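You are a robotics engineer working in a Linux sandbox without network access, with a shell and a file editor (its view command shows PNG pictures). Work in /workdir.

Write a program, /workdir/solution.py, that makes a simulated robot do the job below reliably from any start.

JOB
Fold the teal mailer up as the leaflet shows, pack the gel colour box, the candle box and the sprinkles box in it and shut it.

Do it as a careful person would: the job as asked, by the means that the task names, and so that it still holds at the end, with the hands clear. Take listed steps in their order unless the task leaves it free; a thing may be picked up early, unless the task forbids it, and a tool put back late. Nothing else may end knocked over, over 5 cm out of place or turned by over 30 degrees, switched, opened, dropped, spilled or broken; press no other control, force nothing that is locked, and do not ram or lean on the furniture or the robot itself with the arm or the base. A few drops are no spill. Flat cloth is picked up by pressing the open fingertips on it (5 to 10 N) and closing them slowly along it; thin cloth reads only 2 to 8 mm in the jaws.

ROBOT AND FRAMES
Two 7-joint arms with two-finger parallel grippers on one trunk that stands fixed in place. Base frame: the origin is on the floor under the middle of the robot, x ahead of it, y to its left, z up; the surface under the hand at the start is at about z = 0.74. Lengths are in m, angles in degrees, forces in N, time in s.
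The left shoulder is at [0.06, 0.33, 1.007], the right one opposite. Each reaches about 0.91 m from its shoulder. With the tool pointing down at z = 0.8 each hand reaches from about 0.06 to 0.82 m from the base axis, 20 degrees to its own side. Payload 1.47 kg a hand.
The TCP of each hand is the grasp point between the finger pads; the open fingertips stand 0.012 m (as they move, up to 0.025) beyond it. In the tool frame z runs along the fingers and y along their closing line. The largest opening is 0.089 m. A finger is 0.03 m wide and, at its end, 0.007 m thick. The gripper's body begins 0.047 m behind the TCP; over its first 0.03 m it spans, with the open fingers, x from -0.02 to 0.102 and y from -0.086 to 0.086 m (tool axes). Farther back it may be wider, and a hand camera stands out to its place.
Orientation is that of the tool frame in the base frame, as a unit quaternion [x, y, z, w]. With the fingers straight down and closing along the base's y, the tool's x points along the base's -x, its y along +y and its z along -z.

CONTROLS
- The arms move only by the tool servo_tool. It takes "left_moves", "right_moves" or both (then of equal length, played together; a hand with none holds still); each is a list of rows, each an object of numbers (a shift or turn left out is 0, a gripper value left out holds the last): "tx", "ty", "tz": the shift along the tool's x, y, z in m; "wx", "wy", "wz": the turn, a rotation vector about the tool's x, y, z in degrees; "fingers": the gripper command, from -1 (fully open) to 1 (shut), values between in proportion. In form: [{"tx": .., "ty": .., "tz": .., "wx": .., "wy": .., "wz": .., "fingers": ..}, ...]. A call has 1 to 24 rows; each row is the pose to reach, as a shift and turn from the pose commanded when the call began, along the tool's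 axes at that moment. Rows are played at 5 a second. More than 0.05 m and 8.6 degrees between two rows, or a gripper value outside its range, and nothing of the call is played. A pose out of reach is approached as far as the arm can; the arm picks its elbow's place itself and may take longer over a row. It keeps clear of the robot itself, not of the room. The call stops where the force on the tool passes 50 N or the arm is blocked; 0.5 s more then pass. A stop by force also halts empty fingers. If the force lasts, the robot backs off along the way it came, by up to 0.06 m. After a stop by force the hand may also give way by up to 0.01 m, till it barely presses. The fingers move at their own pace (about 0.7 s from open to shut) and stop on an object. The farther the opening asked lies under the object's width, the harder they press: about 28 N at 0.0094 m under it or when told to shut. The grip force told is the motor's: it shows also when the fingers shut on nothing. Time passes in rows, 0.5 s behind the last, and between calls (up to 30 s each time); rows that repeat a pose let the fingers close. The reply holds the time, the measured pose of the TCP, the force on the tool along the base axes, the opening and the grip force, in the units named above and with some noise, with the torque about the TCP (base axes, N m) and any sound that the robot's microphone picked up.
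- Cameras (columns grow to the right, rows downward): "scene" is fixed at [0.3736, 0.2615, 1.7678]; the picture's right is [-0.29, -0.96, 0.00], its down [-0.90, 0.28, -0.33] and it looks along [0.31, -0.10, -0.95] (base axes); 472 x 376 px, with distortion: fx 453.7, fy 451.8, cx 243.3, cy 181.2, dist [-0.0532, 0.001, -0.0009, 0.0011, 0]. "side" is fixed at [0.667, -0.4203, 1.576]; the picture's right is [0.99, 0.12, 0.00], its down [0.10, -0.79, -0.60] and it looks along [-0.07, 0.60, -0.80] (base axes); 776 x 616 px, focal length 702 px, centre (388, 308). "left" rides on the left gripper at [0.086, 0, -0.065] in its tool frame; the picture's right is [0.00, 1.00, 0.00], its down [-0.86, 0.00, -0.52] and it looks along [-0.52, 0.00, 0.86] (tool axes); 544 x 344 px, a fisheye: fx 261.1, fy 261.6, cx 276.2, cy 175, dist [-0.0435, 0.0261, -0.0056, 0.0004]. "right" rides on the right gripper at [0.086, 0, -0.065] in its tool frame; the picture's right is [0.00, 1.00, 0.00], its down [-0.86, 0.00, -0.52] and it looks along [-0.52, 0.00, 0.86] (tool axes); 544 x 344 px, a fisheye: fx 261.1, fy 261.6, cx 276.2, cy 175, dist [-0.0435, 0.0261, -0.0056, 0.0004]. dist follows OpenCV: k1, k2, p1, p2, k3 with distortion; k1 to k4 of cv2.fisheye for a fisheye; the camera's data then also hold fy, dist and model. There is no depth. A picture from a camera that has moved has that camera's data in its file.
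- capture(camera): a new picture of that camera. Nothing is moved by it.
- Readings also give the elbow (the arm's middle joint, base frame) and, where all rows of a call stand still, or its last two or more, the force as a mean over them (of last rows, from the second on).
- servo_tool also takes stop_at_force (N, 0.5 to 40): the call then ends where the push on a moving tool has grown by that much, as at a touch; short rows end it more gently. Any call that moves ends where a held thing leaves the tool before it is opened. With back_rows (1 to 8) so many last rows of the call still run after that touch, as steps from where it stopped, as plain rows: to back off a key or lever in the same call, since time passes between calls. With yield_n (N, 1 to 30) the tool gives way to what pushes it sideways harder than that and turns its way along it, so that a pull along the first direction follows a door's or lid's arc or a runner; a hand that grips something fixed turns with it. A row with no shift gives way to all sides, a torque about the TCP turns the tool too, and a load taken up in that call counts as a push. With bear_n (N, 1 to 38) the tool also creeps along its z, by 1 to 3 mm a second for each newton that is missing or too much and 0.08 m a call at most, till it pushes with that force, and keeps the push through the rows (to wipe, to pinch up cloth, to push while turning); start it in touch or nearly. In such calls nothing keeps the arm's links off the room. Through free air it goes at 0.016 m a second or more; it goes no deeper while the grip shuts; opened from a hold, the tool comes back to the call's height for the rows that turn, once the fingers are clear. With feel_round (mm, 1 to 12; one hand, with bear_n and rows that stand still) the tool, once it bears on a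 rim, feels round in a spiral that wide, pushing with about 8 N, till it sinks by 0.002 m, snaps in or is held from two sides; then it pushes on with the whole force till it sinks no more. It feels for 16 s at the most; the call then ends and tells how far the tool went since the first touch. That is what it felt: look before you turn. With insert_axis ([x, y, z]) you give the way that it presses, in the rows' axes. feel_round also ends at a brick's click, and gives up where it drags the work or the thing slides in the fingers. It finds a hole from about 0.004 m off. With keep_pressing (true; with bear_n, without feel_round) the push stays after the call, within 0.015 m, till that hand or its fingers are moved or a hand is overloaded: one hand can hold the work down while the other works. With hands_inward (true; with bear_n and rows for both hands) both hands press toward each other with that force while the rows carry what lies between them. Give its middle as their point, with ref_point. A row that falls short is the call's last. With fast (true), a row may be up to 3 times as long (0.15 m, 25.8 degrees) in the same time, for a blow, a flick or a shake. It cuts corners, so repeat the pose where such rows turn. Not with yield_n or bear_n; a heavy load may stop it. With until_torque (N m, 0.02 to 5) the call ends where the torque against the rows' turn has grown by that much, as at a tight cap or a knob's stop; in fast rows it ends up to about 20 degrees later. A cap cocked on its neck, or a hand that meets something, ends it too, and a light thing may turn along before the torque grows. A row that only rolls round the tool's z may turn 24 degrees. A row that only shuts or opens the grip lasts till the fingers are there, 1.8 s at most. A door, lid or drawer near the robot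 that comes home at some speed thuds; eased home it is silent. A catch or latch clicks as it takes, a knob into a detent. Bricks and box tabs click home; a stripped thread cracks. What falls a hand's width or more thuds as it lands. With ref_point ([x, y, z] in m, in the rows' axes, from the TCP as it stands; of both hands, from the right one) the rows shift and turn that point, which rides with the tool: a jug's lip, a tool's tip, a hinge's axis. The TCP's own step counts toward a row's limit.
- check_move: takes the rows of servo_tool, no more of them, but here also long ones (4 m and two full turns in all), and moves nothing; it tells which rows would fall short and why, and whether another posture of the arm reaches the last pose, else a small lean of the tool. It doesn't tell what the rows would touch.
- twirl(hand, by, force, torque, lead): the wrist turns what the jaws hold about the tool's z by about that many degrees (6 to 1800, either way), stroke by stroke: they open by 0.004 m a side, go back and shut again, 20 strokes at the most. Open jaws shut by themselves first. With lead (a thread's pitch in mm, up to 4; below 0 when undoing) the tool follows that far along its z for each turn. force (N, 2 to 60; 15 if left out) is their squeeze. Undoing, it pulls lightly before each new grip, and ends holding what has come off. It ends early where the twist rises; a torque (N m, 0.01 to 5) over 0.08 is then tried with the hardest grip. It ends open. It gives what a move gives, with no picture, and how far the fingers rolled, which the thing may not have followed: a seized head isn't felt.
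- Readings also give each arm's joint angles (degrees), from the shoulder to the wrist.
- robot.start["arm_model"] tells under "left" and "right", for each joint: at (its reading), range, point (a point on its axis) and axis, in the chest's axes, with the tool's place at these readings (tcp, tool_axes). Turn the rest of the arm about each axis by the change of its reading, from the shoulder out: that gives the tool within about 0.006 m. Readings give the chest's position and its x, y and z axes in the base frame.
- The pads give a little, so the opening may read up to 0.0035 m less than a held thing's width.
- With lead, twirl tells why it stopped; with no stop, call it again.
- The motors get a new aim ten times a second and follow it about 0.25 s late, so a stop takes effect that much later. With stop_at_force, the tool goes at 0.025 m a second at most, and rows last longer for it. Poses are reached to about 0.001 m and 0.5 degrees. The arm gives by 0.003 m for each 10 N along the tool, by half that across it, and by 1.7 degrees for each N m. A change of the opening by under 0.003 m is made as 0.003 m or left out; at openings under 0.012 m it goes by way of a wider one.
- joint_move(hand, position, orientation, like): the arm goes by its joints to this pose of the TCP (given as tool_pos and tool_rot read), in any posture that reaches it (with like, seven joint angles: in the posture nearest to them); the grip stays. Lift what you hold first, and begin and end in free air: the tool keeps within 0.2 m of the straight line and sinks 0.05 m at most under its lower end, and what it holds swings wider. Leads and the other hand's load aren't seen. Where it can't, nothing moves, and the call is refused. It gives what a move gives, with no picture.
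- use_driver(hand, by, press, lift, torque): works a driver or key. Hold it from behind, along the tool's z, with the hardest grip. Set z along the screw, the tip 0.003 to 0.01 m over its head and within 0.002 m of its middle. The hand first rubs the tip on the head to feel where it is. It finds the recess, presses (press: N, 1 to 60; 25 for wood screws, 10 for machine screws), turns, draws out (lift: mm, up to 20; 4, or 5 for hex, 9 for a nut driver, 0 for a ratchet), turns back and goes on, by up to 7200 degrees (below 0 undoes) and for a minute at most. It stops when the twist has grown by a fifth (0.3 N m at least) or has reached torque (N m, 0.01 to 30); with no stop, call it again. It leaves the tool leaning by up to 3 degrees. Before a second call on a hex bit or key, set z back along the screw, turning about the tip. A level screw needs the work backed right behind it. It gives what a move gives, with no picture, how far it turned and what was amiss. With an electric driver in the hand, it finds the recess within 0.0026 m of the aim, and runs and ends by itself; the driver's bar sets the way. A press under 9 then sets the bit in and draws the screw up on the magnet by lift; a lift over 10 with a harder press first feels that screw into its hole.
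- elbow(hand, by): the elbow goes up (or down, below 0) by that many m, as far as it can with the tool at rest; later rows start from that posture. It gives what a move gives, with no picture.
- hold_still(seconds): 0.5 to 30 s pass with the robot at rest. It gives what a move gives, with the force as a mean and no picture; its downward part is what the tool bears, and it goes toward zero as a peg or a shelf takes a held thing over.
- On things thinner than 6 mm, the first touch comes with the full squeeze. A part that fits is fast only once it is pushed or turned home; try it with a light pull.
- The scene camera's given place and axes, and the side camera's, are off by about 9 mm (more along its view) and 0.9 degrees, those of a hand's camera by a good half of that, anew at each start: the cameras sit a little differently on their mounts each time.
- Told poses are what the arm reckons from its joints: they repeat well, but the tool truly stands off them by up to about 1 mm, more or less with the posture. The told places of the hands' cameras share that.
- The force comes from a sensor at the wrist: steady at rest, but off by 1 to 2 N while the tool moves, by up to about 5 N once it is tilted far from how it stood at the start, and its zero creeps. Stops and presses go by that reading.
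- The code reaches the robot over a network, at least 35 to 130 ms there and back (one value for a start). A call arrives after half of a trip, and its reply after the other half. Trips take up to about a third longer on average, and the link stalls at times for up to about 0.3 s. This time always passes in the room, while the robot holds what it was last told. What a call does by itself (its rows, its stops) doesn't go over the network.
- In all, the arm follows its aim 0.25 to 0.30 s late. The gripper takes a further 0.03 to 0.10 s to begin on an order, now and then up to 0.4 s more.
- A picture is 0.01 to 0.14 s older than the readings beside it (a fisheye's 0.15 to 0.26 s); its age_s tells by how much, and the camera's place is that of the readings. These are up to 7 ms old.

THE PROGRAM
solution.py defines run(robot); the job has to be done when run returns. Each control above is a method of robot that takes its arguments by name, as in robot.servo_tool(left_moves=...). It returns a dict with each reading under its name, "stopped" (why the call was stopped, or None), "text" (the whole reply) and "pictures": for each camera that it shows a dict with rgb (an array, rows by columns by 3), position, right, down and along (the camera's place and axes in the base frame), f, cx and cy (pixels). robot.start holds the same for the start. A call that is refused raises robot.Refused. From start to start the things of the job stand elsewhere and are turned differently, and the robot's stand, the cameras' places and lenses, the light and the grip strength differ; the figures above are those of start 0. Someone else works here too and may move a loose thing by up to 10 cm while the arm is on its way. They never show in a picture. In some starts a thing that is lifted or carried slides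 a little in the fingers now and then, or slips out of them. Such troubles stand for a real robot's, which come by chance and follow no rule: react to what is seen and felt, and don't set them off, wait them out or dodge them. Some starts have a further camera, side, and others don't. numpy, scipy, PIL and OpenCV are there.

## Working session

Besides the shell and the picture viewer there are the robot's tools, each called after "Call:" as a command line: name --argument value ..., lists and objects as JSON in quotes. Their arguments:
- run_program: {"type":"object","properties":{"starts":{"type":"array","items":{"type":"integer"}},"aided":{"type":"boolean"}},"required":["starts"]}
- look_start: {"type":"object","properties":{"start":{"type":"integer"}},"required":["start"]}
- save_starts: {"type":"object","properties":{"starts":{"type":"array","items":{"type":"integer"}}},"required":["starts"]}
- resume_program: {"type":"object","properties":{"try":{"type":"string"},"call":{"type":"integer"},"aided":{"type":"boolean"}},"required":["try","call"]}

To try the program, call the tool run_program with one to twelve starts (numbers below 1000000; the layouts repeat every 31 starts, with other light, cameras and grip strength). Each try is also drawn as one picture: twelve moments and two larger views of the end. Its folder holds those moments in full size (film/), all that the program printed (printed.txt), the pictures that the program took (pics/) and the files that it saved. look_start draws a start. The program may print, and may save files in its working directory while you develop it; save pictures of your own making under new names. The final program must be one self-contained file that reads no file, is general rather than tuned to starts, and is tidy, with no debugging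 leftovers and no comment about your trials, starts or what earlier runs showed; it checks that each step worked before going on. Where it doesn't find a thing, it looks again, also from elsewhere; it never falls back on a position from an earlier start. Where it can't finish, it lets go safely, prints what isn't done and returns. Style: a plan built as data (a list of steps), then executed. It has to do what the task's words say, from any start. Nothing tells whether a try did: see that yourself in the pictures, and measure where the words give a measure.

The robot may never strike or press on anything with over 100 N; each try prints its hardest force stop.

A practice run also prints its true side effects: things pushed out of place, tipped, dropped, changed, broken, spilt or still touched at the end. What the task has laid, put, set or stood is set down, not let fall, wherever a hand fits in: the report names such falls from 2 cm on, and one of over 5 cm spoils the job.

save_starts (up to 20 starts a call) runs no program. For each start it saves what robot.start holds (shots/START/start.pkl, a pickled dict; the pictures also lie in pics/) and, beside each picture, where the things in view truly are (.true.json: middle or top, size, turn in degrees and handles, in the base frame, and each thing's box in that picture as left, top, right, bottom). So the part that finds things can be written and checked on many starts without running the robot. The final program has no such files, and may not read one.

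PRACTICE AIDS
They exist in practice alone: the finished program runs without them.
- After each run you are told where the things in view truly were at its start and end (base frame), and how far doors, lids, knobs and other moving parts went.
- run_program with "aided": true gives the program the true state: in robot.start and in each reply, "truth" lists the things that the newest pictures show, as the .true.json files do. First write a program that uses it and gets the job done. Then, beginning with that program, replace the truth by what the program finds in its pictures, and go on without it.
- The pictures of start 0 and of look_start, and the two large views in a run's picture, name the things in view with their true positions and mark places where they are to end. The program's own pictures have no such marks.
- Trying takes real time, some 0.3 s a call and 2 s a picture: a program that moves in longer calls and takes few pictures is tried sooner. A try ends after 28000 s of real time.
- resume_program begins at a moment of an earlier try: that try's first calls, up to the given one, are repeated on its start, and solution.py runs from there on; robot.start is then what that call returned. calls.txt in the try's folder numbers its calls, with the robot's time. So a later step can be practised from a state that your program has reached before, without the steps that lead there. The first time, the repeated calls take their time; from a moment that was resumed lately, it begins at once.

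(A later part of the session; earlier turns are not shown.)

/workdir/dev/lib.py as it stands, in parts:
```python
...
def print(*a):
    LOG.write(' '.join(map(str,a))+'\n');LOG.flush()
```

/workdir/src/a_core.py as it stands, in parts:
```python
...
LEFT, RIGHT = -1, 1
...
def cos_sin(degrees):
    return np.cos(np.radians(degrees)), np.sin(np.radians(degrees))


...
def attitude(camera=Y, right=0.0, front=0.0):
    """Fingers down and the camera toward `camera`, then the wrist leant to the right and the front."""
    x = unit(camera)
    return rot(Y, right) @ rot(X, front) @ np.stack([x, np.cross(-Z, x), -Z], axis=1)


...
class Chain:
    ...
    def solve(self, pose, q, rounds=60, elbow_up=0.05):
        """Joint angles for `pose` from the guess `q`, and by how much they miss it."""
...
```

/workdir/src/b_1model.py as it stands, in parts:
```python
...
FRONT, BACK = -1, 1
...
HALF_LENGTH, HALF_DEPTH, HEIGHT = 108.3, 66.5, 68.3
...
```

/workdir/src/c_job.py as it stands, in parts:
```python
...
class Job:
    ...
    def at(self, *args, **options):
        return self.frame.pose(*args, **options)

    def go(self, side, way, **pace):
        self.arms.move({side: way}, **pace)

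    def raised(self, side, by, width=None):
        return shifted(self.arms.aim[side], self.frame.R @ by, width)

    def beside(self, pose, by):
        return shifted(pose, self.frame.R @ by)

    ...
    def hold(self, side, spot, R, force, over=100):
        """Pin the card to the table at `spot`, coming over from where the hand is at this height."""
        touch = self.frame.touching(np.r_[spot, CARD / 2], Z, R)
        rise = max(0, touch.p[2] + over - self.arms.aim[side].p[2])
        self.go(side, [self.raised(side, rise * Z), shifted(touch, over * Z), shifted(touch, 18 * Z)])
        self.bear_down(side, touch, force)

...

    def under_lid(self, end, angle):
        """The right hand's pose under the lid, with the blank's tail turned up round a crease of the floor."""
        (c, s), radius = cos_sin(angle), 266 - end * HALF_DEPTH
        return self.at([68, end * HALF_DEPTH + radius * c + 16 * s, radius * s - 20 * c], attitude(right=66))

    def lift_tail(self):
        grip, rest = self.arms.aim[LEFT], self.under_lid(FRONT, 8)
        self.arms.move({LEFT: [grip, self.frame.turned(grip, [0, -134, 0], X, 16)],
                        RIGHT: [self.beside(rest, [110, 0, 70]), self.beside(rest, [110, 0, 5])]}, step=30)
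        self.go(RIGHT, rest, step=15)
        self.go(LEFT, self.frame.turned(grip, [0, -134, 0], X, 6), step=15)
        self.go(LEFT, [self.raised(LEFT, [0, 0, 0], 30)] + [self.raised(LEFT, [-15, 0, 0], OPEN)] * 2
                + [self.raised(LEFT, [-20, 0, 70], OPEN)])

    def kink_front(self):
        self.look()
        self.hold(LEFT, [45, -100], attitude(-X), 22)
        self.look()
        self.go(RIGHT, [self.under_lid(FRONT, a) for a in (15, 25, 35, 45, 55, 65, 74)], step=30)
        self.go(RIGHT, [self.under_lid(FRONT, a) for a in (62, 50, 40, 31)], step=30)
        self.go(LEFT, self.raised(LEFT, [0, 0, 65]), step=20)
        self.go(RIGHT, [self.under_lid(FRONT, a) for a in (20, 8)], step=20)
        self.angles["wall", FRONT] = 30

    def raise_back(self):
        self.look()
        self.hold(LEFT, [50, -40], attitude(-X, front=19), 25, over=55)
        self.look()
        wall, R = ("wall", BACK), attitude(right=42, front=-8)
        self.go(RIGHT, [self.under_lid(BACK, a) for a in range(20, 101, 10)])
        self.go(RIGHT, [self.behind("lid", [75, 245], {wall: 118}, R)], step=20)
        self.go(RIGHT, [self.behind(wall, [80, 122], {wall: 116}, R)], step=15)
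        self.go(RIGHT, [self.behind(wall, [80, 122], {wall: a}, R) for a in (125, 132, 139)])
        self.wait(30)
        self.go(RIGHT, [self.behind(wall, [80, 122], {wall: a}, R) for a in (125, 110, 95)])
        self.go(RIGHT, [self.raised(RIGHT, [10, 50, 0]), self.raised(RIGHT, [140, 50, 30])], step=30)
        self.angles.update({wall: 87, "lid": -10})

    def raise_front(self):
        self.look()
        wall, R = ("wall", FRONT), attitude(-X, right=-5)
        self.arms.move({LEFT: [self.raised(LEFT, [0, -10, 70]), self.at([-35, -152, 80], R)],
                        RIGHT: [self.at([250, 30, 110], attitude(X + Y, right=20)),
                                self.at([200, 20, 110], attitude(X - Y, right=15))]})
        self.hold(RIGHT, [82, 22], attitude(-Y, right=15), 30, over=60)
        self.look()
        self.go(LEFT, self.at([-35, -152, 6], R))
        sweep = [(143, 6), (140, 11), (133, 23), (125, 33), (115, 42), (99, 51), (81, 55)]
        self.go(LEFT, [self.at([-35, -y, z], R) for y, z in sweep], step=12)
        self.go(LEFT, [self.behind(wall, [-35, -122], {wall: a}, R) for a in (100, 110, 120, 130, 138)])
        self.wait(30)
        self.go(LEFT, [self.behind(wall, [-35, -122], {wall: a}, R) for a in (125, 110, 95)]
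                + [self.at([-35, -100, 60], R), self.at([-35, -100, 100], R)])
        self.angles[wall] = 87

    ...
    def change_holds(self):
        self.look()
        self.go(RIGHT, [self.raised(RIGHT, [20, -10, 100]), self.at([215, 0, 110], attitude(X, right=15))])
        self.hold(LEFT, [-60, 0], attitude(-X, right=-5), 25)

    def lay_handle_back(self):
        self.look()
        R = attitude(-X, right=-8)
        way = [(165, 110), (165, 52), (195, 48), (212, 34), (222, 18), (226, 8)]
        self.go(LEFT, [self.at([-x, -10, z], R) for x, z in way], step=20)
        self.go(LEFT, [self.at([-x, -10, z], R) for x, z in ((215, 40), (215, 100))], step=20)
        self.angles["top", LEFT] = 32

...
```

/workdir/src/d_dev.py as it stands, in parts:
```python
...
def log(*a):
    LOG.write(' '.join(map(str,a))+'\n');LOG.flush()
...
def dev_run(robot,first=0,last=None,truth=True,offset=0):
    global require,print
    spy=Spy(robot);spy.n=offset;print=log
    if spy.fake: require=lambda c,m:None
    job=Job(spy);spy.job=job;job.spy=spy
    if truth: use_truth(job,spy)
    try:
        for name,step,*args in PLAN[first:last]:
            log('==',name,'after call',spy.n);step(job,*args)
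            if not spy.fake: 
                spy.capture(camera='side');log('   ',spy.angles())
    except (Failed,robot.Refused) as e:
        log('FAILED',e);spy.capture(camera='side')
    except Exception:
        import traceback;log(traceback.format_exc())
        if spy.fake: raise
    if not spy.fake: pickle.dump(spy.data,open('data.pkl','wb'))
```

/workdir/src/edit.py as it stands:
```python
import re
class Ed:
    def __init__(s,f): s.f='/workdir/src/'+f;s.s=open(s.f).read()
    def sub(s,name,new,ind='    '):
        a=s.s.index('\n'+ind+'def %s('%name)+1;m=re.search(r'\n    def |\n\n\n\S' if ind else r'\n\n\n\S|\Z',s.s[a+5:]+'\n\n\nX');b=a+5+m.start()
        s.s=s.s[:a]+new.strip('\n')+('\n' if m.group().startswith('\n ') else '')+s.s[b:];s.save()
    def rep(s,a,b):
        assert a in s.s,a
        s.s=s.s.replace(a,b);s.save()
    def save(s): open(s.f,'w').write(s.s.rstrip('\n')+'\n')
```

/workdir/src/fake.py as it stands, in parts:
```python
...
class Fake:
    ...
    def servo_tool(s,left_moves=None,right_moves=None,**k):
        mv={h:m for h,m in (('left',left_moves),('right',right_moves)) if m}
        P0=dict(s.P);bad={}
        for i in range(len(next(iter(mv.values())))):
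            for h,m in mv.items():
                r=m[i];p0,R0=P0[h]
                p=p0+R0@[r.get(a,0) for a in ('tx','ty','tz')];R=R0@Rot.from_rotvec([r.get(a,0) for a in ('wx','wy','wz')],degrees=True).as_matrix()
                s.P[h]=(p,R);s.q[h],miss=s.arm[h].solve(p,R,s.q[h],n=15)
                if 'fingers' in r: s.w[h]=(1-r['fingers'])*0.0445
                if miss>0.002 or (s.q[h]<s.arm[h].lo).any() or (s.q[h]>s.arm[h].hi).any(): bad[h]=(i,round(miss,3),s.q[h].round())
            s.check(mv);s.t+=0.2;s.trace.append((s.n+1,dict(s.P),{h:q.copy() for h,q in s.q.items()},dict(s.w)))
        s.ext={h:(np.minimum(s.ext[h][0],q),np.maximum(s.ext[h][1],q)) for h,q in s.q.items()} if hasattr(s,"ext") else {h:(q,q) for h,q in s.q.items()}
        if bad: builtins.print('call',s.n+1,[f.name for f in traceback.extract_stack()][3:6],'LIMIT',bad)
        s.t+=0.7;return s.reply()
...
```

```bash
cd /workdir/src; python3 - <<'EOF'
from edit import Ed
e=Ed('c_job.py')
e.sub('under_lid','''
    def under_lid(self, end, angle):
        """The right hand's pose under the lid's wing, with the blank's tail turned up round a crease of the floor."""
        (c, s), radius = cos_sin(angle), 228 - end * HALF_DEPTH
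        R = attitude(right=np.interp(angle, [30, 100], [75, 55]), front=np.interp(angle, [60, 100], [0, -8]))
        return self.at([114, end * HALF_DEPTH + radius * c + 16 * s, radius * s - 17 * c], R)
''')
e.rep("self.under_lid(FRONT, 8)","self.under_lid(FRONT, 13)")
e.rep("[110, 0, 70]), self.beside(rest, [110, 0, 5])","[65, 0, 70]), self.beside(rest, [65, 0, 0])")
e.rep("X, 16)]","X, 18)]");e.rep("[0, -134, 0], X, 6)","[0, -134, 0], X, 9)");e.rep("for a in (20, 8)]","for a in (20, 13)]")
e.rep("(15, 25, 35, 45, 55, 65, 74)","(25, 35, 45, 55, 65, 74)");e.rep("range(20, 101, 10)","range(30, 101, 10)")
e.rep("[50, -40], attitude(-X, front=19), 25, over=55","[50, -32], attitude(-X, right=-7, front=22), 27, over=60")
e.rep('[75, 245], {wall: 118}','[100, 220], {wall: 120}')
e.rep('''RIGHT: [self.at([250, 30, 110], attitude(X + Y, right=20)),
                                self.at([200, 20, 110], attitude(X - Y, right=15))]})
        self.hold(RIGHT, [82, 22], attitude(-Y, right=15), 30, over=60)''','''RIGHT: [self.at([210, 20, 60], attitude(right=42))]})
        self.hold(RIGHT, [82, 20], attitude(right=42), 30, over=25)''')
e.rep("self.raised(RIGHT, [20, -10, 100]), self.at([215, 0, 110], attitude(X, right=15))","self.raised(RIGHT, [0, 0, 25]), self.at([200, 10, 80], attitude(right=35))")
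e=Ed('fake.py')
e.rep("if bad: builtins.print('call',s.n+1,[f.name for f in traceback.extract_stack()][3:6],'LIMIT',bad)","""if bad:
            s.nbad=getattr(s,'nbad',0)+1
            if s.nbad<5: builtins.print(' call',s.n+1,traceback.extract_stack()[3].name,*[(h[0],round(b[1]*1000),list(map(int,b[2]))) for h,b in bad.items()])""")
e.rep("s.P[h]=(p,R);s.q[h],miss=s.arm[h].solve(p,R,s.q[h],n=15)","s.P[h]=(p,R);s.q[h][3]=max(s.q[h][3],40);s.q[h],miss=s.arm[h].solve(p,R,s.q[h],n=15)")
EOF
./mk "0,None"; python3 fake.py 0 7 19 1 9; CLEAR=18 python3 fake.py 14 | cut -c1-200 | grep -v -E "pry_side|hold:5|roll_side|fold_ear"
```

```text
0 time 247 calls 96 ('l', [-54, -36, -4, 97, -5, -4, -110], [19, 37, 42, 171, 129, 55, 98]) ('r', [-4, 9, -46, 53, -23, 3, -33], [98, 79, 49, 135, 64, 56, 119])
7 time 246 calls 96 ('l', [-44, -38, -5, 134, -3, -15, -121], [4, 14, 54, 172, 128, 50, 108]) ('r', [-11, 9, -51, 65, -27, -2, -37], [101, 73, 49, 143, 69, 56, 113])
 call 32 raise_back ('l', 0, [15, 12, 10, 143, -66, 5, 180])
 call 33 raise_back ('l', 0, [18, 16, 5, 141, -77, 4, 191])
 call 41 raise_front ('l', 0, [15, 10, 10, 144, -63, 5, 178])
19 time 252 calls 97 ('l', [-7, -19, -42, 125, -93, -1, -102], [50, 20, 24, 161, 102, 46, 191]) ('r', [-17, -3, -36, 63, -85, -7, -35], [61, 71, 37, 142, 67, 64, 111])
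1 time 250 calls 96 ('l', [-5, -37, -133, 129, -23, -14, -30], [110, 24, 24, 173, 78, 49, 112]) ('r', [-6, 9, -48, 58, -19, 0, -35], [99, 76, 47, 139, 67, 56, 116])
9 time 246 calls 96 ('l', [-60, -39, -1, 119, -13, -15, -123], [-11, 25, 52, 171, 127, 51, 107]) ('r', [-9, 9, -48, 61, -22, 0, -36], [99, 74, 47, 141, 68, 56, 115])
 call 31 raise_back ('l', 0, [9, 12, 15, 143, -68, 6, 182])
 call 32 raise_back ('l', 0, [12, 16, 12, 140, -79, 6, 192])
 call 40 raise_front ('l', 0, [9, 11, 16, 144, -65, 6, 179])
14 time 245 calls 96 ('l', [-13, -19, -31, 131, -93, -2, -104], [35, 16, 30, 161, 102, 46, 192]) ('r', [-19, -3, -36, 63, -85, -7, -35], [60, 72, 39, 142, 67, 63, 111])
41 hold:4 r camera/wing+=5
43 raise_front:7 l F/table=5
44 raise_front:9 l F/table=5 F/wall-=-1
48 lay_handle_back:4 l F/inner-=-1 knuckle/inner-=-1 F/table=6
49 lay_handle_back:5 l F/inner-=-1 knuckle/inner-=6
58 change_holds:2 r camera/wing+=5
89 hold_right_wall:2 r F/ear+-=-1 F/ear++=-1 F/outer+=-1 F/inner+=-1 F/top+=-1
```

```bash
cd /workdir/src; python3 - <<'EOF'
from edit import Ed
e=Ed('c_job.py')
e.rep("[45, -100], attitude(-X), 22","[20, -100], attitude(X), 22")
e.rep("attitude(-X, right=-7, front=22)","attitude(X, right=-5, front=22)")
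e.rep('("wall", FRONT), attitude(-X, right=-5)','("wall", FRONT), attitude(X)')
e.rep("""        way = [(165, 110),""","""        self.go(LEFT, self.at([-120, -100, 110], attitude()))
        way = [(165, 110),""")
e.rep("[20, -100]","[35, -100]")
EOF
./mk "0,None"; python3 fake.py 0 7 1; CLEAR=18 python3 fake.py 14 | cut -c1-200 | grep -v -E "pry_side|hold:5|roll_side|fold_ear"
```

```text
0 time 251 calls 97 ('l', [-40, -35, -4, 97, -3, -13, -106], [10, 37, 24, 173, 106, 55, 82]) ('r', [-4, 9, -46, 53, -23, 3, -33], [98, 79, 49, 135, 64, 56, 119])
 call 95 roll_side ('l', 1, [-197, 2, 185, 164, -34, -10, 23])
 call 96 roll_side ('l', 0, [-198, -2, 189, 166, -16, -14, 8])
 call 97 roll_side ('l', 0, [-197, -2, 189, 166, -14, -14, 6])
7 time 249 calls 97 ('l', [-197, -39, -5, 135, -41, -14, -98], [9, 25, 188, 172, 48, 53, 79]) ('r', [-11, 9, -51, 65, -27, -2, -37], [101, 73, 49, 143, 69, 56, 113])
1 time 253 calls 97 ('l', [-158, -38, -19, 132, -38, -14, -108], [25, 28, 147, 172, 46, 51, 112]) ('r', [-6, 9, -48, 58, -19, 0, -35], [99, 76, 47, 139, 67, 56, 116])
14 time 248 calls 97 ('l', [-20, -17, -23, 131, -93, -2, -105], [28, 16, 24, 159, 102, 46, 103]) ('r', [-19, -3, -36, 63, -85, -7, -35], [60, 72, 39, 142, 67, 63, 111])
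34 raise_back:6 r tip/other.body=30
35 raise_back:7 r tip/other.body=28
41 hold:4 r camera/wing+=5
44 raise_front:9 l F/wall-=-1
49 lay_handle_back:5 l F/inner-=-1 knuckle/inner-=-1 F/table=6
50 lay_handle_back:6 l F/inner-=-1 knuckle/inner-=6
59 change_holds:2 r camera/wing+=5
90 hold_right_wall:2 r F/ear+-=-1 F/ear++=-1 F/outer+=-1 F/inner+=-1 F/top+=-1
```

Call:
run_program --starts '[14,0,7]' --aided true

```text
start 14: the program ran to its end; ended at 246 s after 109 calls; force stops 0; side effects: prize box right side is still touched; prize box right inner is still touched; picture: runs/022_start14/film.png
truly, at the start (base frame, m): teal mailer middle [0.506, 0.13, 0.741], turned -87.0 degrees; gel colour box middle [0.45, -0.387, 0.757], turned 148.0 degrees; teal mailer inside top [0.51, 0.13, 0.743], turned -87.0 degrees; candle box middle [0.552, -0.234, 0.757], turned 149.0 degrees; sprinkles box middle [0.501, -0.31, 0.758], turned 142.0 degrees; black slate board middle [0.501, -0.31, 0.744], turned 146.0 degrees; teal mailer front wall middle [0.406, 0.124, 0.741], turned to 0.0 degrees (shut 90.0, open 0.0); teal mailer right front ear middle [0.415, -0.011, 0.741], turned to -0.0 degrees (shut 90.0, open 0.0); teal mailer right outer wall middle [0.515, -0.012, 0.741], turned to 0.0 degrees (shut 90.0, open 0.0); teal mailer back wall middle [0.607, 0.136, 0.741], turned to -0.0 degrees (shut 90.0, open 0.0); teal mailer left front ear middle [0.399, 0.259, 0.741], turned to -0.0 degrees (shut 90.0, open 0.0); teal mailer right wall top middle [0.517, -0.05, 0.741], turned to 0.0 degrees (shut 90.0, open 0.0); teal mailer left outer wall middle [0.498, 0.272, 0.741], turned to 0.0 degrees (shut 90.0, open 0.0); teal mailer right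 back ear middle [0.613, 0.001, 0.741], turned to 0.0 degrees (shut 90.0, open 0.0); teal mailer right inner wall middle [0.519, -0.086, 0.741], turned to 0.0 degrees (shut 90.0, open 0.0); teal mailer left wall top middle [0.495, 0.309, 0.741], turned to 0.0 degrees (shut 90.0, open 0.0)
truly, at the end (base frame, m): teal mailer middle [0.476, 0.163, 0.741], turned -88.0 degrees; gel colour box middle [0.45, -0.387, 0.757], turned 148.0 degrees; teal mailer inside top [0.48, 0.163, 0.743], turned -88.0 degrees; candle box middle [0.552, -0.234, 0.757], turned 149.0 degrees; sprinkles box middle [0.501, -0.31, 0.758], turned 142.0 degrees; teal mailer right wall top middle [0.48, 0.055, 0.813], turned to 5.5 degrees (shut 90.0, open 0.0); teal mailer right inner wall middle [0.478, 0.088, 0.809], turned to 97.0 degrees (shut 90.0, open 0.0); teal mailer right outer wall middle [0.48, 0.055, 0.776], turned to 90.0 degrees (shut 90.0, open 0.0); teal mailer right front ear middle [0.433, 0.056, 0.781], turned to 89.8 degrees (shut 90.0, open 0.0); teal mailer right back ear middle [0.53, 0.06, 0.783], turned to 89.7 degrees (shut 90.0, open 0.0); teal mailer left inner wall middle [0.468, 0.377, 0.755], turned to 18.9 degrees (shut 90.0, open 0.0); teal mailer front wall middle [0.4, 0.16, 0.774], turned to 73.5 degrees (shut 90.0, open 0.0); teal mailer back wall middle [0.554, 0.166, 0.773], turned to 68.7 degrees (shut 90.0, open 0.0); teal mailer left front ear middle [0.424, 0.273, 0.781], turned to 76.8 degrees (shut 90.0, open 0.0); teal mailer left wall top middle [0.469, 0.342, 0.742], turned to 3.5 degrees (shut 90.0, open 0.0); teal mailer right lid wing middle [0.595, 0.045, 0.867], turned to 1.3 degrees (shut 90.0, open 0.0)
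truly, parts that move: teal mailer front wall turns from 90 (shut) to 0 (open) degrees: 0 at the start, 0 to 132.9 on the way, 73.5 at the end; teal mailer right front ear turns from 90 (shut) to 0 (open) degrees: -0 at the start, -0.5 to 134.5 on the way, 89.8 at the end; teal mailer right outer wall turns from 90 (shut) to 0 (open) degrees: 0 at the start, -0.6 to 90.7 on the way, 90 at the end; teal mailer back wall turns from 90 (shut) to 0 (open) degrees: -0 at the start, -1.6 to 132 on the way, 68.7 at the end; teal mailer left front ear turns from 90 (shut) to 0 (open) degrees: -0 at the start, -0 to 133.5 on the way, 76.8 at the end; teal mailer right wall top turns from 90 (shut) to 0 (open) degrees: 0 at the start, 0 to 17.5 on the way, 5.5 at the end; teal mailer left outer wall turns from 90 (shut) to 0 (open) degrees: 0 at the start, -0.7 to 8.4 on the way, 0 at the end; teal mailer right back ear turns from 90 (shut) to 0 (open) degrees: 0 at the start, -0.1 to 135 on the way, 89.7 at the end

start 0: the program ran to its end; ended at 105 s after 46 calls; force stops 0; side effects: none; picture: runs/022_start0/film.png
truly, at the start (base frame, m): teal mailer middle [0.576, 0.279, 0.741], turned -99.0 degrees; gel colour box middle [0.674, -0.097, 0.757], turned -100.0 degrees; teal mailer inside top [0.58, 0.278, 0.743], turned -99.0 degrees; candle box middle [0.494, -0.058, 0.757], turned -99.0 degrees; sprinkles box middle [0.584, -0.077, 0.758], turned -106.0 degrees; teal mailer right front ear middle [0.458, 0.16, 0.741], turned to -0.0 degrees (shut 90.0, open 0.0); teal mailer front wall middle [0.477, 0.293, 0.741], turned to 0.0 degrees (shut 90.0, open 0.0); teal mailer right outer wall middle [0.555, 0.138, 0.741], turned to 0.0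 degrees (shut 90.0, open 0.0); teal mailer right wall top middle [0.549, 0.101, 0.741], turned to 0.0 degrees (shut 90.0, open 0.0); teal mailer right inner wall middle [0.544, 0.064, 0.741], turned to 0.0 degrees (shut 90.0, open 0.0); teal mailer left front ear middle [0.498, 0.427, 0.741], turned to -0.0 degrees (shut 90.0, open 0.0); black slate board middle [0.584, -0.077, 0.744], turned -102.0 degrees; teal mailer right back ear middle [0.654, 0.13, 0.741], turned to 0.0 degrees (shut 90.0, open 0.0); teal mailer back wall middle [0.675, 0.264, 0.741], turned to -0.0 degrees (shut 90.0, open 0.0); teal mailer left outer wall middle [0.597, 0.42, 0.741], turned to 0.0 degrees (shut 90.0, open 0.0); teal mailer left wall top middle [0.602, 0.456, 0.741], turned to 0.0 degrees (shut 90.0, open 0.0)
truly, at the end (base frame, m): teal mailer middle [0.388, 0.307, 0.742], turned -86.0 degrees; gel colour box middle [0.674, -0.097, 0.757], turned -100.0 degrees; teal mailer inside top [0.392, 0.307, 0.743], turned -86.0 degrees; candle box middle [0.494, -0.058, 0.757], turned -99.0 degrees; sprinkles box middle [0.584, -0.077, 0.758], turned -106.0 degrees; teal mailer front wall middle [0.288, 0.301, 0.741], turned to -0.9 degrees (shut 90.0, open 0.0); teal mailer right inner wall middle [0.402, 0.091, 0.742], turned to -0.1 degrees (shut 90.0, open 0.0); teal mailer right front ear middle [0.297, 0.166, 0.741], turned to 0.8 degrees (shut 90.0, open 0.0); teal mailer right outer wall middle [0.397, 0.165, 0.742], turned to 0.1 degrees (shut 90.0, open 0.0); teal mailer right wall top middle [0.399, 0.127, 0.742], turned to -0.1 degrees (shut 90.0, open 0.0); teal mailer right back ear middle [0.496, 0.178, 0.742], turned to -0.1 degrees (shut 90.0, open 0.0); teal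 mailer back wall middle [0.489, 0.313, 0.742], turned to -0.7 degrees (shut 90.0, open 0.0); teal mailer left front ear middle [0.281, 0.435, 0.741], turned to 0.9 degrees (shut 90.0, open 0.0); teal mailer right lid wing middle [0.596, 0.197, 0.742], turned to 0.8 degrees (shut 90.0, open 0.0); teal mailer left outer wall middle [0.379, 0.449, 0.742], turned to 0.0 degrees (shut 90.0, open 0.0); black slate board middle [0.584, -0.077, 0.744], turned -102.0 degrees
truly, parts that move: teal mailer right front ear turns from 90 (shut) to 0 (open) degrees: -0 at the start, -0 to 1.6 on the way, 0.8 at the end; teal mailer front wall turns from 90 (shut) to 0 (open) degrees: 0 at the start, -0.9 to 15 on the way, -0.9 at the end; teal mailer right outer wall turns from 90 (shut) to 0 (open) degrees: 0 at the start, -0.5 to 0.2 on the way, 0.1 at the end; teal mailer right wall top turns from 90 (shut) to 0 (open) degrees: 0 at the start, -0.1 to 0 on the way, -0.1 at the end; teal mailer right inner wall turns from 90 (shut) to 0 (open) degrees: 0 at the start, -0.1 to 0 on the way, -0.1 at the end; teal mailer left front ear turns from 90 (shut) to 0 (open) degrees: -0 at the start, -0 to 3.9 on the way, 0.9 at the end; teal mailer right back ear turns from 90 (shut) to 0 (open) degrees: 0 at the start, -0.1 to 0 on the way, -0.1 at the end; teal mailer back wall turns from 90 (shut) to 0 (open) degrees: -0 at the start, -1.6 to 14 on the way, -0.7 at the end

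start 7: the program ran to its end; ended at 151 s after 54 calls; force stops 0; side effects: prize box is still touched; picture: runs/022_start7/film.png
truly, at the start (base frame, m): teal mailer middle [0.449, 0.255, 0.741], turned -73.0 degrees; gel colour box middle [0.557, -0.107, 0.757], turned -76.0 degrees; teal mailer inside top [0.453, 0.256, 0.743], turned -73.0 degrees; candle box middle [0.377, -0.145, 0.757], turned -75.0 degrees; sprinkles box middle [0.467, -0.126, 0.758], turned -82.0 degrees; black slate board middle [0.467, -0.126, 0.744], turned -78.0 degrees; teal mailer right inner wall middle [0.512, 0.048, 0.741], turned to 0.0 degrees (shut 90.0, open 0.0); teal mailer front wall middle [0.353, 0.225, 0.741], turned to 0.0 degrees (shut 90.0, open 0.0); teal mailer right wall top middle [0.501, 0.083, 0.741], turned to 0.0 degrees (shut 90.0, open 0.0); teal mailer right front ear middle [0.393, 0.097, 0.741], turned to -0.0 degrees (shut 90.0, open 0.0); teal mailer right outer wall middle [0.491, 0.119, 0.741], turned to 0.0 degrees (shut 90.0, open 0.0); teal mailer back wall middle [0.545, 0.284, 0.741], turned to -0.0 degrees (shut 90.0, open 0.0); teal mailer left front ear middle [0.314, 0.355, 0.741], turned to -0.0 degrees (shut 90.0, open 0.0); teal mailer left outer wall middle [0.407, 0.391, 0.741], turned to 0.0 degrees (shut 90.0, open 0.0); teal mailer right back ear middle [0.583, 0.155, 0.741], turned to 0.0 degrees (shut 90.0, open 0.0); teal mailer left wall top middle [0.396, 0.427, 0.741], turned to 0.0 degrees (shut 90.0, open 0.0)
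truly, at the end (base frame, m): teal mailer middle [0.438, 0.261, 0.741], turned -89.0 degrees; gel colour box middle [0.557, -0.107, 0.757], turned -76.0 degrees; teal mailer inside top [0.442, 0.261, 0.743], turned -89.0 degrees; candle box middle [0.377, -0.145, 0.757], turned -75.0 degrees; sprinkles box middle [0.467, -0.126, 0.758], turned -82.0 degrees; teal mailer right outer wall middle [0.441, 0.118, 0.742], turned to 0.0 degrees (shut 90.0, open 0.0); teal mailer right back ear middle [0.517, 0.127, 0.773], turned to -0.1 degrees (shut 90.0, open 0.0); teal mailer right wall top middle [0.441, 0.081, 0.742], turned to -0.0 degrees (shut 90.0, open 0.0); teal mailer right front ear middle [0.368, 0.125, 0.774], turned to -0.1 degrees (shut 90.0, open 0.0); teal mailer left front ear middle [0.364, 0.395, 0.774], turned to -0.0 degrees (shut 90.0, open 0.0); teal mailer back wall middle [0.515, 0.262, 0.774], turned to 72.8 degrees (shut 90.0, open 0.0); teal mailer right inner wall middle [0.442, 0.044, 0.742], turned to -0.0 degrees (shut 90.0, open 0.0); teal mailer left inner wall middle [0.435, 0.469, 0.764], turned to 35.0 degrees (shut 90.0, open 0.0); teal mailer left wall top middle [0.436, 0.441, 0.742], turned to 6.1 degrees (shut 90.0, open 0.0); teal mailer right lid wing middle [0.546, 0.14, 0.87], turned to 1.6 degrees (shut 90.0, open 0.0); teal mailer left outer wall middle [0.436, 0.403, 0.742], turned to -0.0 degrees (shut 90.0, open 0.0)
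truly, parts that move: teal mailer right inner wall turns from 90 (shut) to 0 (open) degrees: 0 at the start, 0 to 0 on the way, -0 at the end; teal mailer front wall turns from 90 (shut) to 0 (open) degrees: 0 at the start, 0 to 134 on the way, 79.6 at the end; teal mailer right wall top turns from 90 (shut) to 0 (open) degrees: 0 at the start, 0 to 0 on the way, -0 at the end; teal mailer right front ear turns from 90 (shut) to 0 (open) degrees: -0 at the start, -0.1 to 0.2 on the way, -0.1 at the end; teal mailer right outer wall turns from 90 (shut) to 0 (open) degrees: 0 at the start, -0.4 to 0.7 on the way, 0 at the end; teal mailer back wall turns from 90 (shut) to 0 (open) degrees: -0 at the start, -1.5 to 132.2 on the way, 72.8 at the end; teal mailer left front ear turns from 90 (shut) to 0 (open) degrees: -0 at the start, -0 to 3.5 on the way, -0 at the end; teal mailer left outer wall turns from 90 (shut) to 0 (open) degrees: 0 at the start, 0 to 9.9 on the way, -0 at the end
```

```bash
cd /workdir/src; for d in $(./last 3); do echo $d; grep -v '^#' $d/log.txt | tr '\n' ' ' | sed 's/==/\n/g; s/after call//g; s/  */ /g' | cut -c1-200; done
```

```text
/workdir/runs/022_start0/

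 park 0 
 handle 3 width 2.7 25.0 liw=62 low=7 lwt=21 
 drag 18 liw=64 low=6 lwt=19 
 tail 21 bw=2 lfe=4 liw=35 lwt=8 rlw=3 
 kink 26 liw=35 lwt=8 
 raise back 34 liw=35 lwt=8 
 raise front 44 FAILED a pose is out of reach 
/workdir/runs/022_start7/

 park 0 
 handle 3 width 3.2 24.5 liw=64 low=8 lwt=18 
 drag 16 liw=65 low=8 lwt=16 
 tail 19 bw=2 lfe=3 liw=36 lwt=6 rlw=3 
 kink 24 bw=2 fw=30 liw=36 lwt=6 l=2 rlw=2 
 raise back 31 bw=74 fw=30 liw=36 lwt=6 rlw=2 
 raise front 41 bw=73 fw=80 liw=36 lwt=6 rlw=2 
 lay 51 FAILED a pose is out of reach 
/workdir/runs/022_start14/

 park 0 
 handle 3 width 2.7 25.0 liw=70 low=4 lwt=17 
 drag 19 liw=72 low=3 lwt=14 
 tail 22 bw=2 fw=2 lfe=4 liw=39 lwt=6 rlw=3 
 kink 27 bw=2 fw=30 liw=39 lwt=6 l=2 rlw=2 
 raise back 34 bw=74 fw=30 liw=39 lwt=6 
 raise front 45 bw=73 fw=79 liw=39 lwt=6 
 lay 55 bw=73 fw=79 liw=18 lwt=3 
 ear 59 bw=68 fw=79 lbe=77 liw=19 lwt=3 
 ear 64 bw=68 fw=78 lbe=76 lfe=77 liw=19 lwt=3 
 change 69 bw=68 fw=75 lbe=76 lfe=77 liw=19 lwt=3 
 ear 73 bw=66 fw=75 lbe=76 lfe=77 liw=19 lwt=4 rbe=78 
 ear 78 bw=66 fw=74 lbe=76 lfe=77 liw=19 lwt=4 rbe=78 rfe=78 
 pry 83 bw=66 fw=74 lbe=76 lfe=77 liw=19 lwt=4 rbe=78 rfe=78 riw=30 rwt=3 
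 roll 94 width 43.7 15.8 bw=67 fw=74 lbe=76 lfe=77 liw=19 lwt=4 rbe=89 rfe=89 riw=92 row=89 rwt=5 
 hold wall 102 FAILED the hand did not come to bear on the mailer 
```

```bash
cd /workdir/runs; cat > ../src/lg <<'EOF'
#!/bin/bash
# usage: lg dir from to
awk -v a=$2 -v b=$3 '/^#/{n=substr($1,2)+0} n>=a&&n<=b&&/^#|^width|^note/' /workdir/runs/$1/log.txt | sed 's/  */ /g' | cut -c1-${4:-170}
EOF
cat > ../src/sm <<'EOF'
#!/bin/bash
for d in $(/workdir/src/last $1); do echo $d; grep -v '^#' $d/log.txt | tr '\n' ' ' | sed 's/==/\n/g; s/after call//g; s/  */ /g' | tail -${2:-99} | cut -c1-220; echo; done; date
EOF
chmod +x ../src/lg ../src/sm; ../src/lg 022_start14 10 18; ../src/lg 022_start14 28 54;  ../src/lg 022_start14 88 103; ../src/lg 022_start0 22 33; tail -3 022_start7/log.txt | cut -c1-400
python3 -c "
import cv2,numpy as np,glob
f=sorted(glob.glob('022_start14/pics/*_side.png'))
a=[cv2.imread(n) for n in (f[-3],f[-2])]
cv2.imwrite('/workdir/v/a.png',np.hstack([i[100:550,150:700] for i in a]))"
```

```text
#10 t18 pry_side:11 L 0,0,2 R 1,-1,18
#11 t19 pry_side:11 L 0,0,4 R 1,-1,18
#12 t20 pry_side:15 L -5,1,2 R 1,-1,19
#13 t21 pry_side:15 L -8,0,2 R 1,-1,18
#14 t23 pry_side:18 liw=26 lwt=19 L -7,-1,4 R 1,-1,18
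#15 t24 pry_side:19 liw=62 lwt=17 L -2,0,4 R 1,-1,19
#16 t26 pry_side:20 liw=27 lwt=4 L 0,0,0 R 1,-1,19
#17 t28 take_handle:6 liw=62 low=4 lwt=15 L -1,0,1 R 2,-1,20
#18 t30 take_handle:7 liw=70 lwt=17 L -6,-1,1 R 2,-1,18
width 2.7 25.0
#28 t44 hold:4 m486,144,765/-90/8 lfe=4 fw=0 L 0,0,0 R 1,2,0
#29 t46 bear_down:3 m487,144,752/-89/9 bw=5 fw=9 l=3 rlw=7 lfe=0 L -2,-2,21 R 1,2,-1
#30 t49 kink_front:4 m446,146,804/-87/69 bw=8 fw=69 l=5 rlw=4 L -3,1,20 R 1,3,-1
#31 t52 kink_front:5 m479,147,776/-87/31 bw=2 fw=31 l=2 rlw=2 L -3,0,20 R 1,2,0
#32 t54 kink_front:6 m477,147,776/-88/30 fw=30 L 0,0,0 R 1,2,0
#33 t55 kink_front:7 m478,151,756/-89/12 L 0,0,0 R 1,2,0
#35 t57 hold:4 m478,152,756/-89/12 L 0,0,0 R 1,2,0
#36 t58 bear_down:3 m480,152,742/-89/0 bw=14 l=8 rlw=14 L 0,4,17 R 2,2,-2
#37 t59 bear_down:8 m479,152,741/-89/0 bw=15 l=9 L 0,0,26 R 1,2,-1
#38 t62 raise_back:5 m478,153,741/-88/0 bw=95 l=8 rlw=4 L -1,0,27 R 0,3,0
#39 t63 raise_back:6 bw=121 l=6 rlw=3 tf=-2 L -1,1,28 R 1,5,0
#40 t65 raise_back:7 m478,155,741/-87/0 bw=115 rlw=0 l=0 tf=0 L -2,0,28 R 0,3,2
#41 t66 raise_back:8 bw=132 l=-10 L -2,0,27 R 0,10,1
#42 t97 W raise_back:9 m478,154,741/-87/0 L -2,-2,27 R 1,7,3
#43 t98 raise_back:10 bw=101 rlw=2 l=0 L -2,-1,29 R 1,2,0
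#44 t100 raise_back:11 bw=74 rlw=0 L -2,-1,28 R 1,1,0
#46 t102 raise_front:3 m475,155,741/-88/0 bw=73 L 0,0,0 R 1,1,0
#47 t104 hold:4 m474,163,741/-86/0 L 0,0,0 R 1,1,0
#48 t106 bear_down:3 L 0,0,0 R 1,0,17
#49 t107 bear_down:8 L 0,0,0 R 1,0,25
#50 t108 raise_front:7 L 0,0,0 R 1,0,25
#51 t111 raise_front:9 m475,164,744/-87/1 fw=88 row=2 L 0,-3,-2 R 0,0,25
#52 t112 raise_front:10 m477,164,741/-88/0 fw=133 row=0 L 0,-2,2 R -1,1,24
#53 t143 W raise_front:11 L 1,-1,3 R 0,1,24
#54 t146 raise_front:12 fw=79 L 0,0,0 R 0,1,24
#88 t219 pry_side:11 L -1,-2,21 R 0,-1,4
#89 t221 pry_side:15 L -1,-2,20 R 5,-2,6
#90 t222 pry_side:15 L -1,-2,20 R 6,-2,6
#91 t224 pry_side:18 riw=27 rwt=18 L -1,-2,20 R 7,-1,4
#92 t225 pry_side:19 riw=67 rwt=16 L -1,-2,21 R 1,-1,2
#93 t226 pry_side:20 riw=30 rwt=3 L -1,-2,20 R 0,-1,0
#95 t228 roll_side:7 L -1,-3,22 R 0,-2,0
#96 t230 roll_side:8 riw=70 row=14 rwt=16 L -1,-3,21 R 2,-1,0
#97 t232 roll_side:9 rfe=81 riw=65 row=66 rwt=14 L -1,-3,21 R 1,0,1
#98 t234 roll_side:10 rbe=92 rfe=92 riw=79 row=91 L -1,-3,22 R -1,3,6
#99 t236 roll_side:11 bw=67 rbe=89 rfe=89 riw=83 row=89 rwt=11 L -1,-2,21 R -2,2,6
#100 t237 roll_side:12 riw=92 rwt=5 L -1,-2,21 R -4,-1,16
#101 t239 roll_side:13 L -1,-2,21 R -3,-2,19
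width 43.7 15.8
#103 t241 hold_right_wall:1 riw=94 rwt=4 L 0,0,0 R 0,-3,21
#22 t38 lift_tail:2 m454,299,776/-90/18 liw=62 low=7 lwt=18 L 0,0,0 R -1,4,3
#23 t40 lift_tail:4 bw=-2 low=8 L 0,-1,0 R -1,4,3
#24 t41 lift_tail:5 m459,299,763/-90/10 bw=2 liw=63 low=10 rlw=5 L -1,-1,0 R 0,5,2
#25 t43 lift_tail:6 m456,299,762/-90/9 lfe=4 liw=35 lwt=8 rlw=3 low=0 L 0,0,0 R -1,4,2
#27 t48 hold:4 L 0,0,0 R -1,4,3
#28 t49 bear_down:3 m456,300,760/-89/11 fw=2 lfe=0 L -1,-5,28 R -1,4,3
#29 t50 bear_down:8 L 0,-2,22 R -1,4,3
#30 t53 kink_front:4 m409,302,821/-88/61 bw=14 fw=15 l=7 rfe=2 rlw=6 L 0,-13,24 R 0,5,1
#31 t56 kink_front:5 m441,302,786/-88/28 rlw=2 fw=0 l=0 bw=0 L 0,-8,22 R -1,4,3
#32 t58 kink_front:6 m389,306,742/-86/0 rfe=0 rlw=0 L -1,0,0 R -1,4,3
#33 t59 kink_front:7 L -1,0,0 R -1,4,4
#52 t148 lay_handle_back:3   L 0,0,0 R 0,0,25
#53 t151 lay_handle_back:5  liw=35 L 0,0,0 R 1,0,25 left hand out of reach, approached as far as the arm can: row 10 (row 10: joint 6, 7 at its end (1 is at the shoulder); short by 0.005 m and 4.0 degrees)
FAILED a pose is out of reach
```

View /workdir/v/a.png

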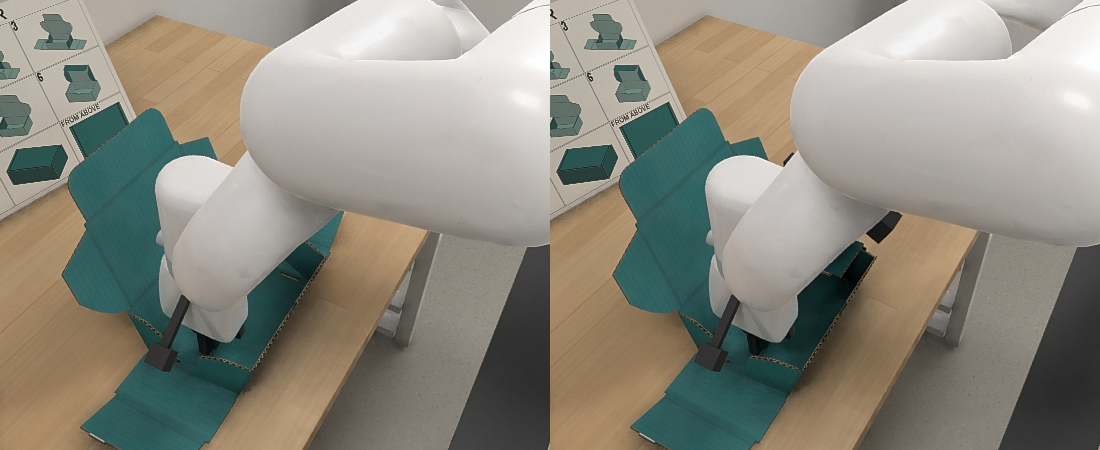

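```bash
cd /workdir/runs; python3 -c "
import cv2,numpy as np,glob,pickle
a=cv2.imread('022_start14/film.png');cv2.imwrite('/workdir/v/a.png',a[600:])
D=pickle.load(open('022_start14/data.pkl','rb'))
for n,w,r,aim,p in D[95:103]:
    if 'left_tool_pos' in r: print(n,w,r['right_tool_pos'],r['right_grip_width'],aim[1][0].round(),r['right_ft_torque'])
"
```

```text
96 roll_side:8 [0.4763, -0.0591, 0.8172] 0.0688 [ 479. -141.  767.] [-0.07, -0.16, -0.04]
97 roll_side:9 [0.474, 0.0137, 0.8508] 0.0692 [476. -59. 817.] [0.0, -0.16, -0.04]
98 roll_side:10 [0.4739, 0.0625, 0.8306] 0.0707 [473.  13. 850.] [0.14, -0.17, -0.1]
99 roll_side:11 [0.4711, 0.0696, 0.8105] 0.06 [471.  61. 825.] [0.0, 0.03, -0.06]
100 roll_side:12 [0.4702, 0.0655, 0.8047] 0.0441 [470.  66. 805.] [-0.02, 0.07, -0.33]
101 roll_side:13 [0.4702, 0.0653, 0.8046] 0.0437 [469.  58. 792.] [-0.08, 0.02, -0.34]
103 hold_right_wall:1 [0.4702, 0.0648, 0.8045] 0.0422 [469.  58. 790.] [-0.17, -0.1, -0.3]
```

View /workdir/v/a.png

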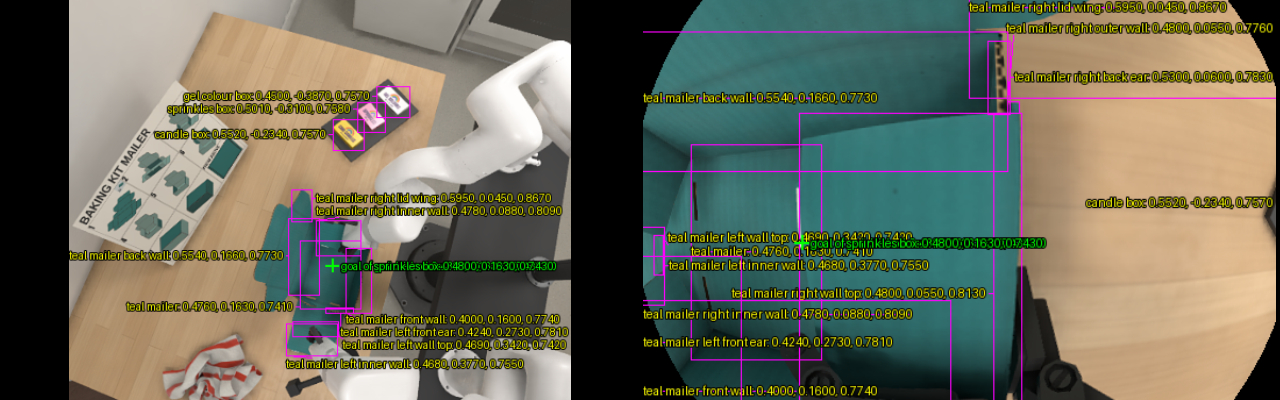

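```bash
cd /workdir/runs; cut -c1-170 019_start14/printed.txt | tail -18; ls 019_start14; cut -c1-170 019_start14/log.txt | tail -18;  cut -c1-150 018_start14/log.txt | tail -14
```

```text
calls.txt
film
film.png
log.txt
pics
printed.txt
solution.py
jump left [ 14. -11.  -0. 149.  33.  41.  82.] [12.8, -11.5, 1.8, 149.1, 33.5, 40.5, 82.1] 18.6
#11 t22 trim | m [390 125 741] -87.0 0 |  | FL [-2.4 -6.7 21.2] FR [ 0.  -1.1  0.5]
#12 t23 trim | m [390 125 741] -87.0 0 |  | FL [-1.1 -3.6 17.3] FR [-0.3 -1.1  0.6]
#13 t24 trim | m [390 125 741] -87.0 0 |  | FL [-1.6 -2.8 18.6] FR [ 0.  -1.1  0.7]
#14 t26 under | m [390 125 741] -87.0 0 |  | FL [-1.4 -2.6 18.5] FR [-0.3 -1.   0.4]
#15 t28 fw 60 | m [392 124 742] -86.0 0 | fw=55 | FL [-0.8 -1.5 18. ] FR [ 1.7 -4.3 -2.8]
#16 t30 fw 120 | m [395 123 741] -85.0 0 | fw=115 | FL [ 0.7  1.5 15.7] FR [-0.6 -4.   3.2]
#17 t32 fw 50 | m [395 123 741] -85.0 0 | fw=57 | FL [ 0.7  1.3 15.8] FR [-0.3 -1.2  0.5]
#18 t34 fw 140 | m [399 122 741] -82.0 0 | fw=135 lfe=-2 rfe=-2 | FL [ 1.3  2.3 15.8] FR [-0.  -6.1  2.2]
#19 t36 fw 60 | m [399 122 741] -82.0 0 | fw=68 lfe=-1 rfe=-1 | FL [ 1.3  1.8 16.1] FR [-0.3 -1.2  0.7]
#20 t38 fw 140 | m [402 122 741] -81.0 0 | fw=136 lfe=-3 rfe=-3 | FL [ 1.   2.9 15.8] FR [-1.  -6.1  2.1]
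#21 t47 wait | m [403 122 741] -81.0 0 | fw=136 lfe=-4 rfe=-4 | FL [ 0.9  3.  15.7] FR [-1.  -5.   1.8]
#22 t49 fw 60 | m [403 122 741] -81.0 0 | fw=81 lfe=-1 rfe=-1 | FL [ 1.   2.8 15.8] FR [-0.7 -0.8  0.7]
#23 t51 fw 160 | m [409 122 741] -78.0 0 | fw=147 lfe=-25 rfe=-25 | FL [-2.   2.2 16.8] FR [ 3.7 -9.8 18.3]
#24 t53 fw 70 | m [410 122 741] -77.0 0 | fw=83 lfe=-11 rfe=-11 | FL [-1.3  2.3 16.4] FR [-0.4 -0.9  0.7]
STOP stopped in row 9 (left hand): the force on the tool passed its limit at 50 
#25 t56 fw 174 | m [416 124 741] -76.0 0 | fw=140 lbe=1 lfe=-14 rfe=-14 | FL [-2.5 -1.5  4.7] FR [ 0.2 -2.2  4.6]
abort stopped in row 9 (left hand): the force on the tool passed its limit at 50 N (the readings are from after the stop); the commanded pose is now the measured one
#9 t21 under | m [390 124 741] -87.0 0 |  | FL [-2.2 -9.  23.3] FR [-0.3 -1.3  0.4]
#10 t22 fw 10 | m [393 123 743] -86.0 1 | fw=11 | FL [-0.9 -4.7 18.8] FR [ 1.4 -3.4 -2.5]
#11 t24 fw 20 | m [395 123 747] -86.0 3 | fw=14 lbe=3 lfe=2 llw=2 low=3 | FL [-1.  -4.9 21.1] FR [ 1.1 -3.2 -3.4]
#12 t25 fw 30 | m [397 123 748] -85.0 3 | fw=21 lbe=3 lfe=2 llw=2 low=3 | FL [-0.8 -3.4 20.6] FR [ 2.5 -4.3 -2.7]
#13 t26 fw 40 | m [397 123 747] -85.0 3 | fw=30 lbe=3 lfe=1 llw=2 low=3 | FL [-0.5 -2.5 19.7] FR [ 1.6 -4.4 -2.8]
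#14 t28 fw 60 | m [399 123 744] -85.0 1 | fw=48 lbe=2 llw=1 low=2 | FL [-0.3 -0.4 17. ] FR [ 2.3 -4.5 -1.5]
#15 t29 fw 25 | m [399 123 741] -85.0 0 | fw=22 lbe=1 llw=1 | FL [-0.1  0.2 15.6] FR [-0.5 -1.5  0.6]
#16 t31 fw 90 | m [399 123 741] -85.0 0 | fw=22 lbe=1 | FL [-0.1  0.2 15.7] FR [-0.4 -1.1  0.8]
#17 t33 fw 50 | m [399 123 741] -85.0 0 | fw=22 lbe=1 llw=1 | FL [ 0.   0.2 15.6] FR [-0.5 -0.8  0.5]
#18 t36 fw 120 | m [399 123 741] -85.0 0 | fw=22 lbe=1 | FL [-0.1  0.2 15.7] FR [-0.3 -1.   0.7]
#19 t38 fw 70 | m [399 123 741] -85.0 0 | fw=22 lbe=1 llw=1 | FL [-0.1  0.2 15.5] FR [-0.5 -1.1  0.9]
#20 t40 fw 140 | m [399 123 741] -85.0 0 | fw=22 lbe=1 | FL [-0.2  0.2 15.6] FR [-0.3 -1.2  0.6]
#21 t42 fw 90 | m [399 123 741] -85.0 0 | fw=22 lbe=1 | FL [-0.2  0.3 15.7] FR [-0.1 -1.1  0.7]
#22 t53 wait | m [399 123 741] -85.0 0 | fw=22 lbe=1 | FL [-0.2  0.2 15.6] FR [-0.4 -1.1  0.7]
```

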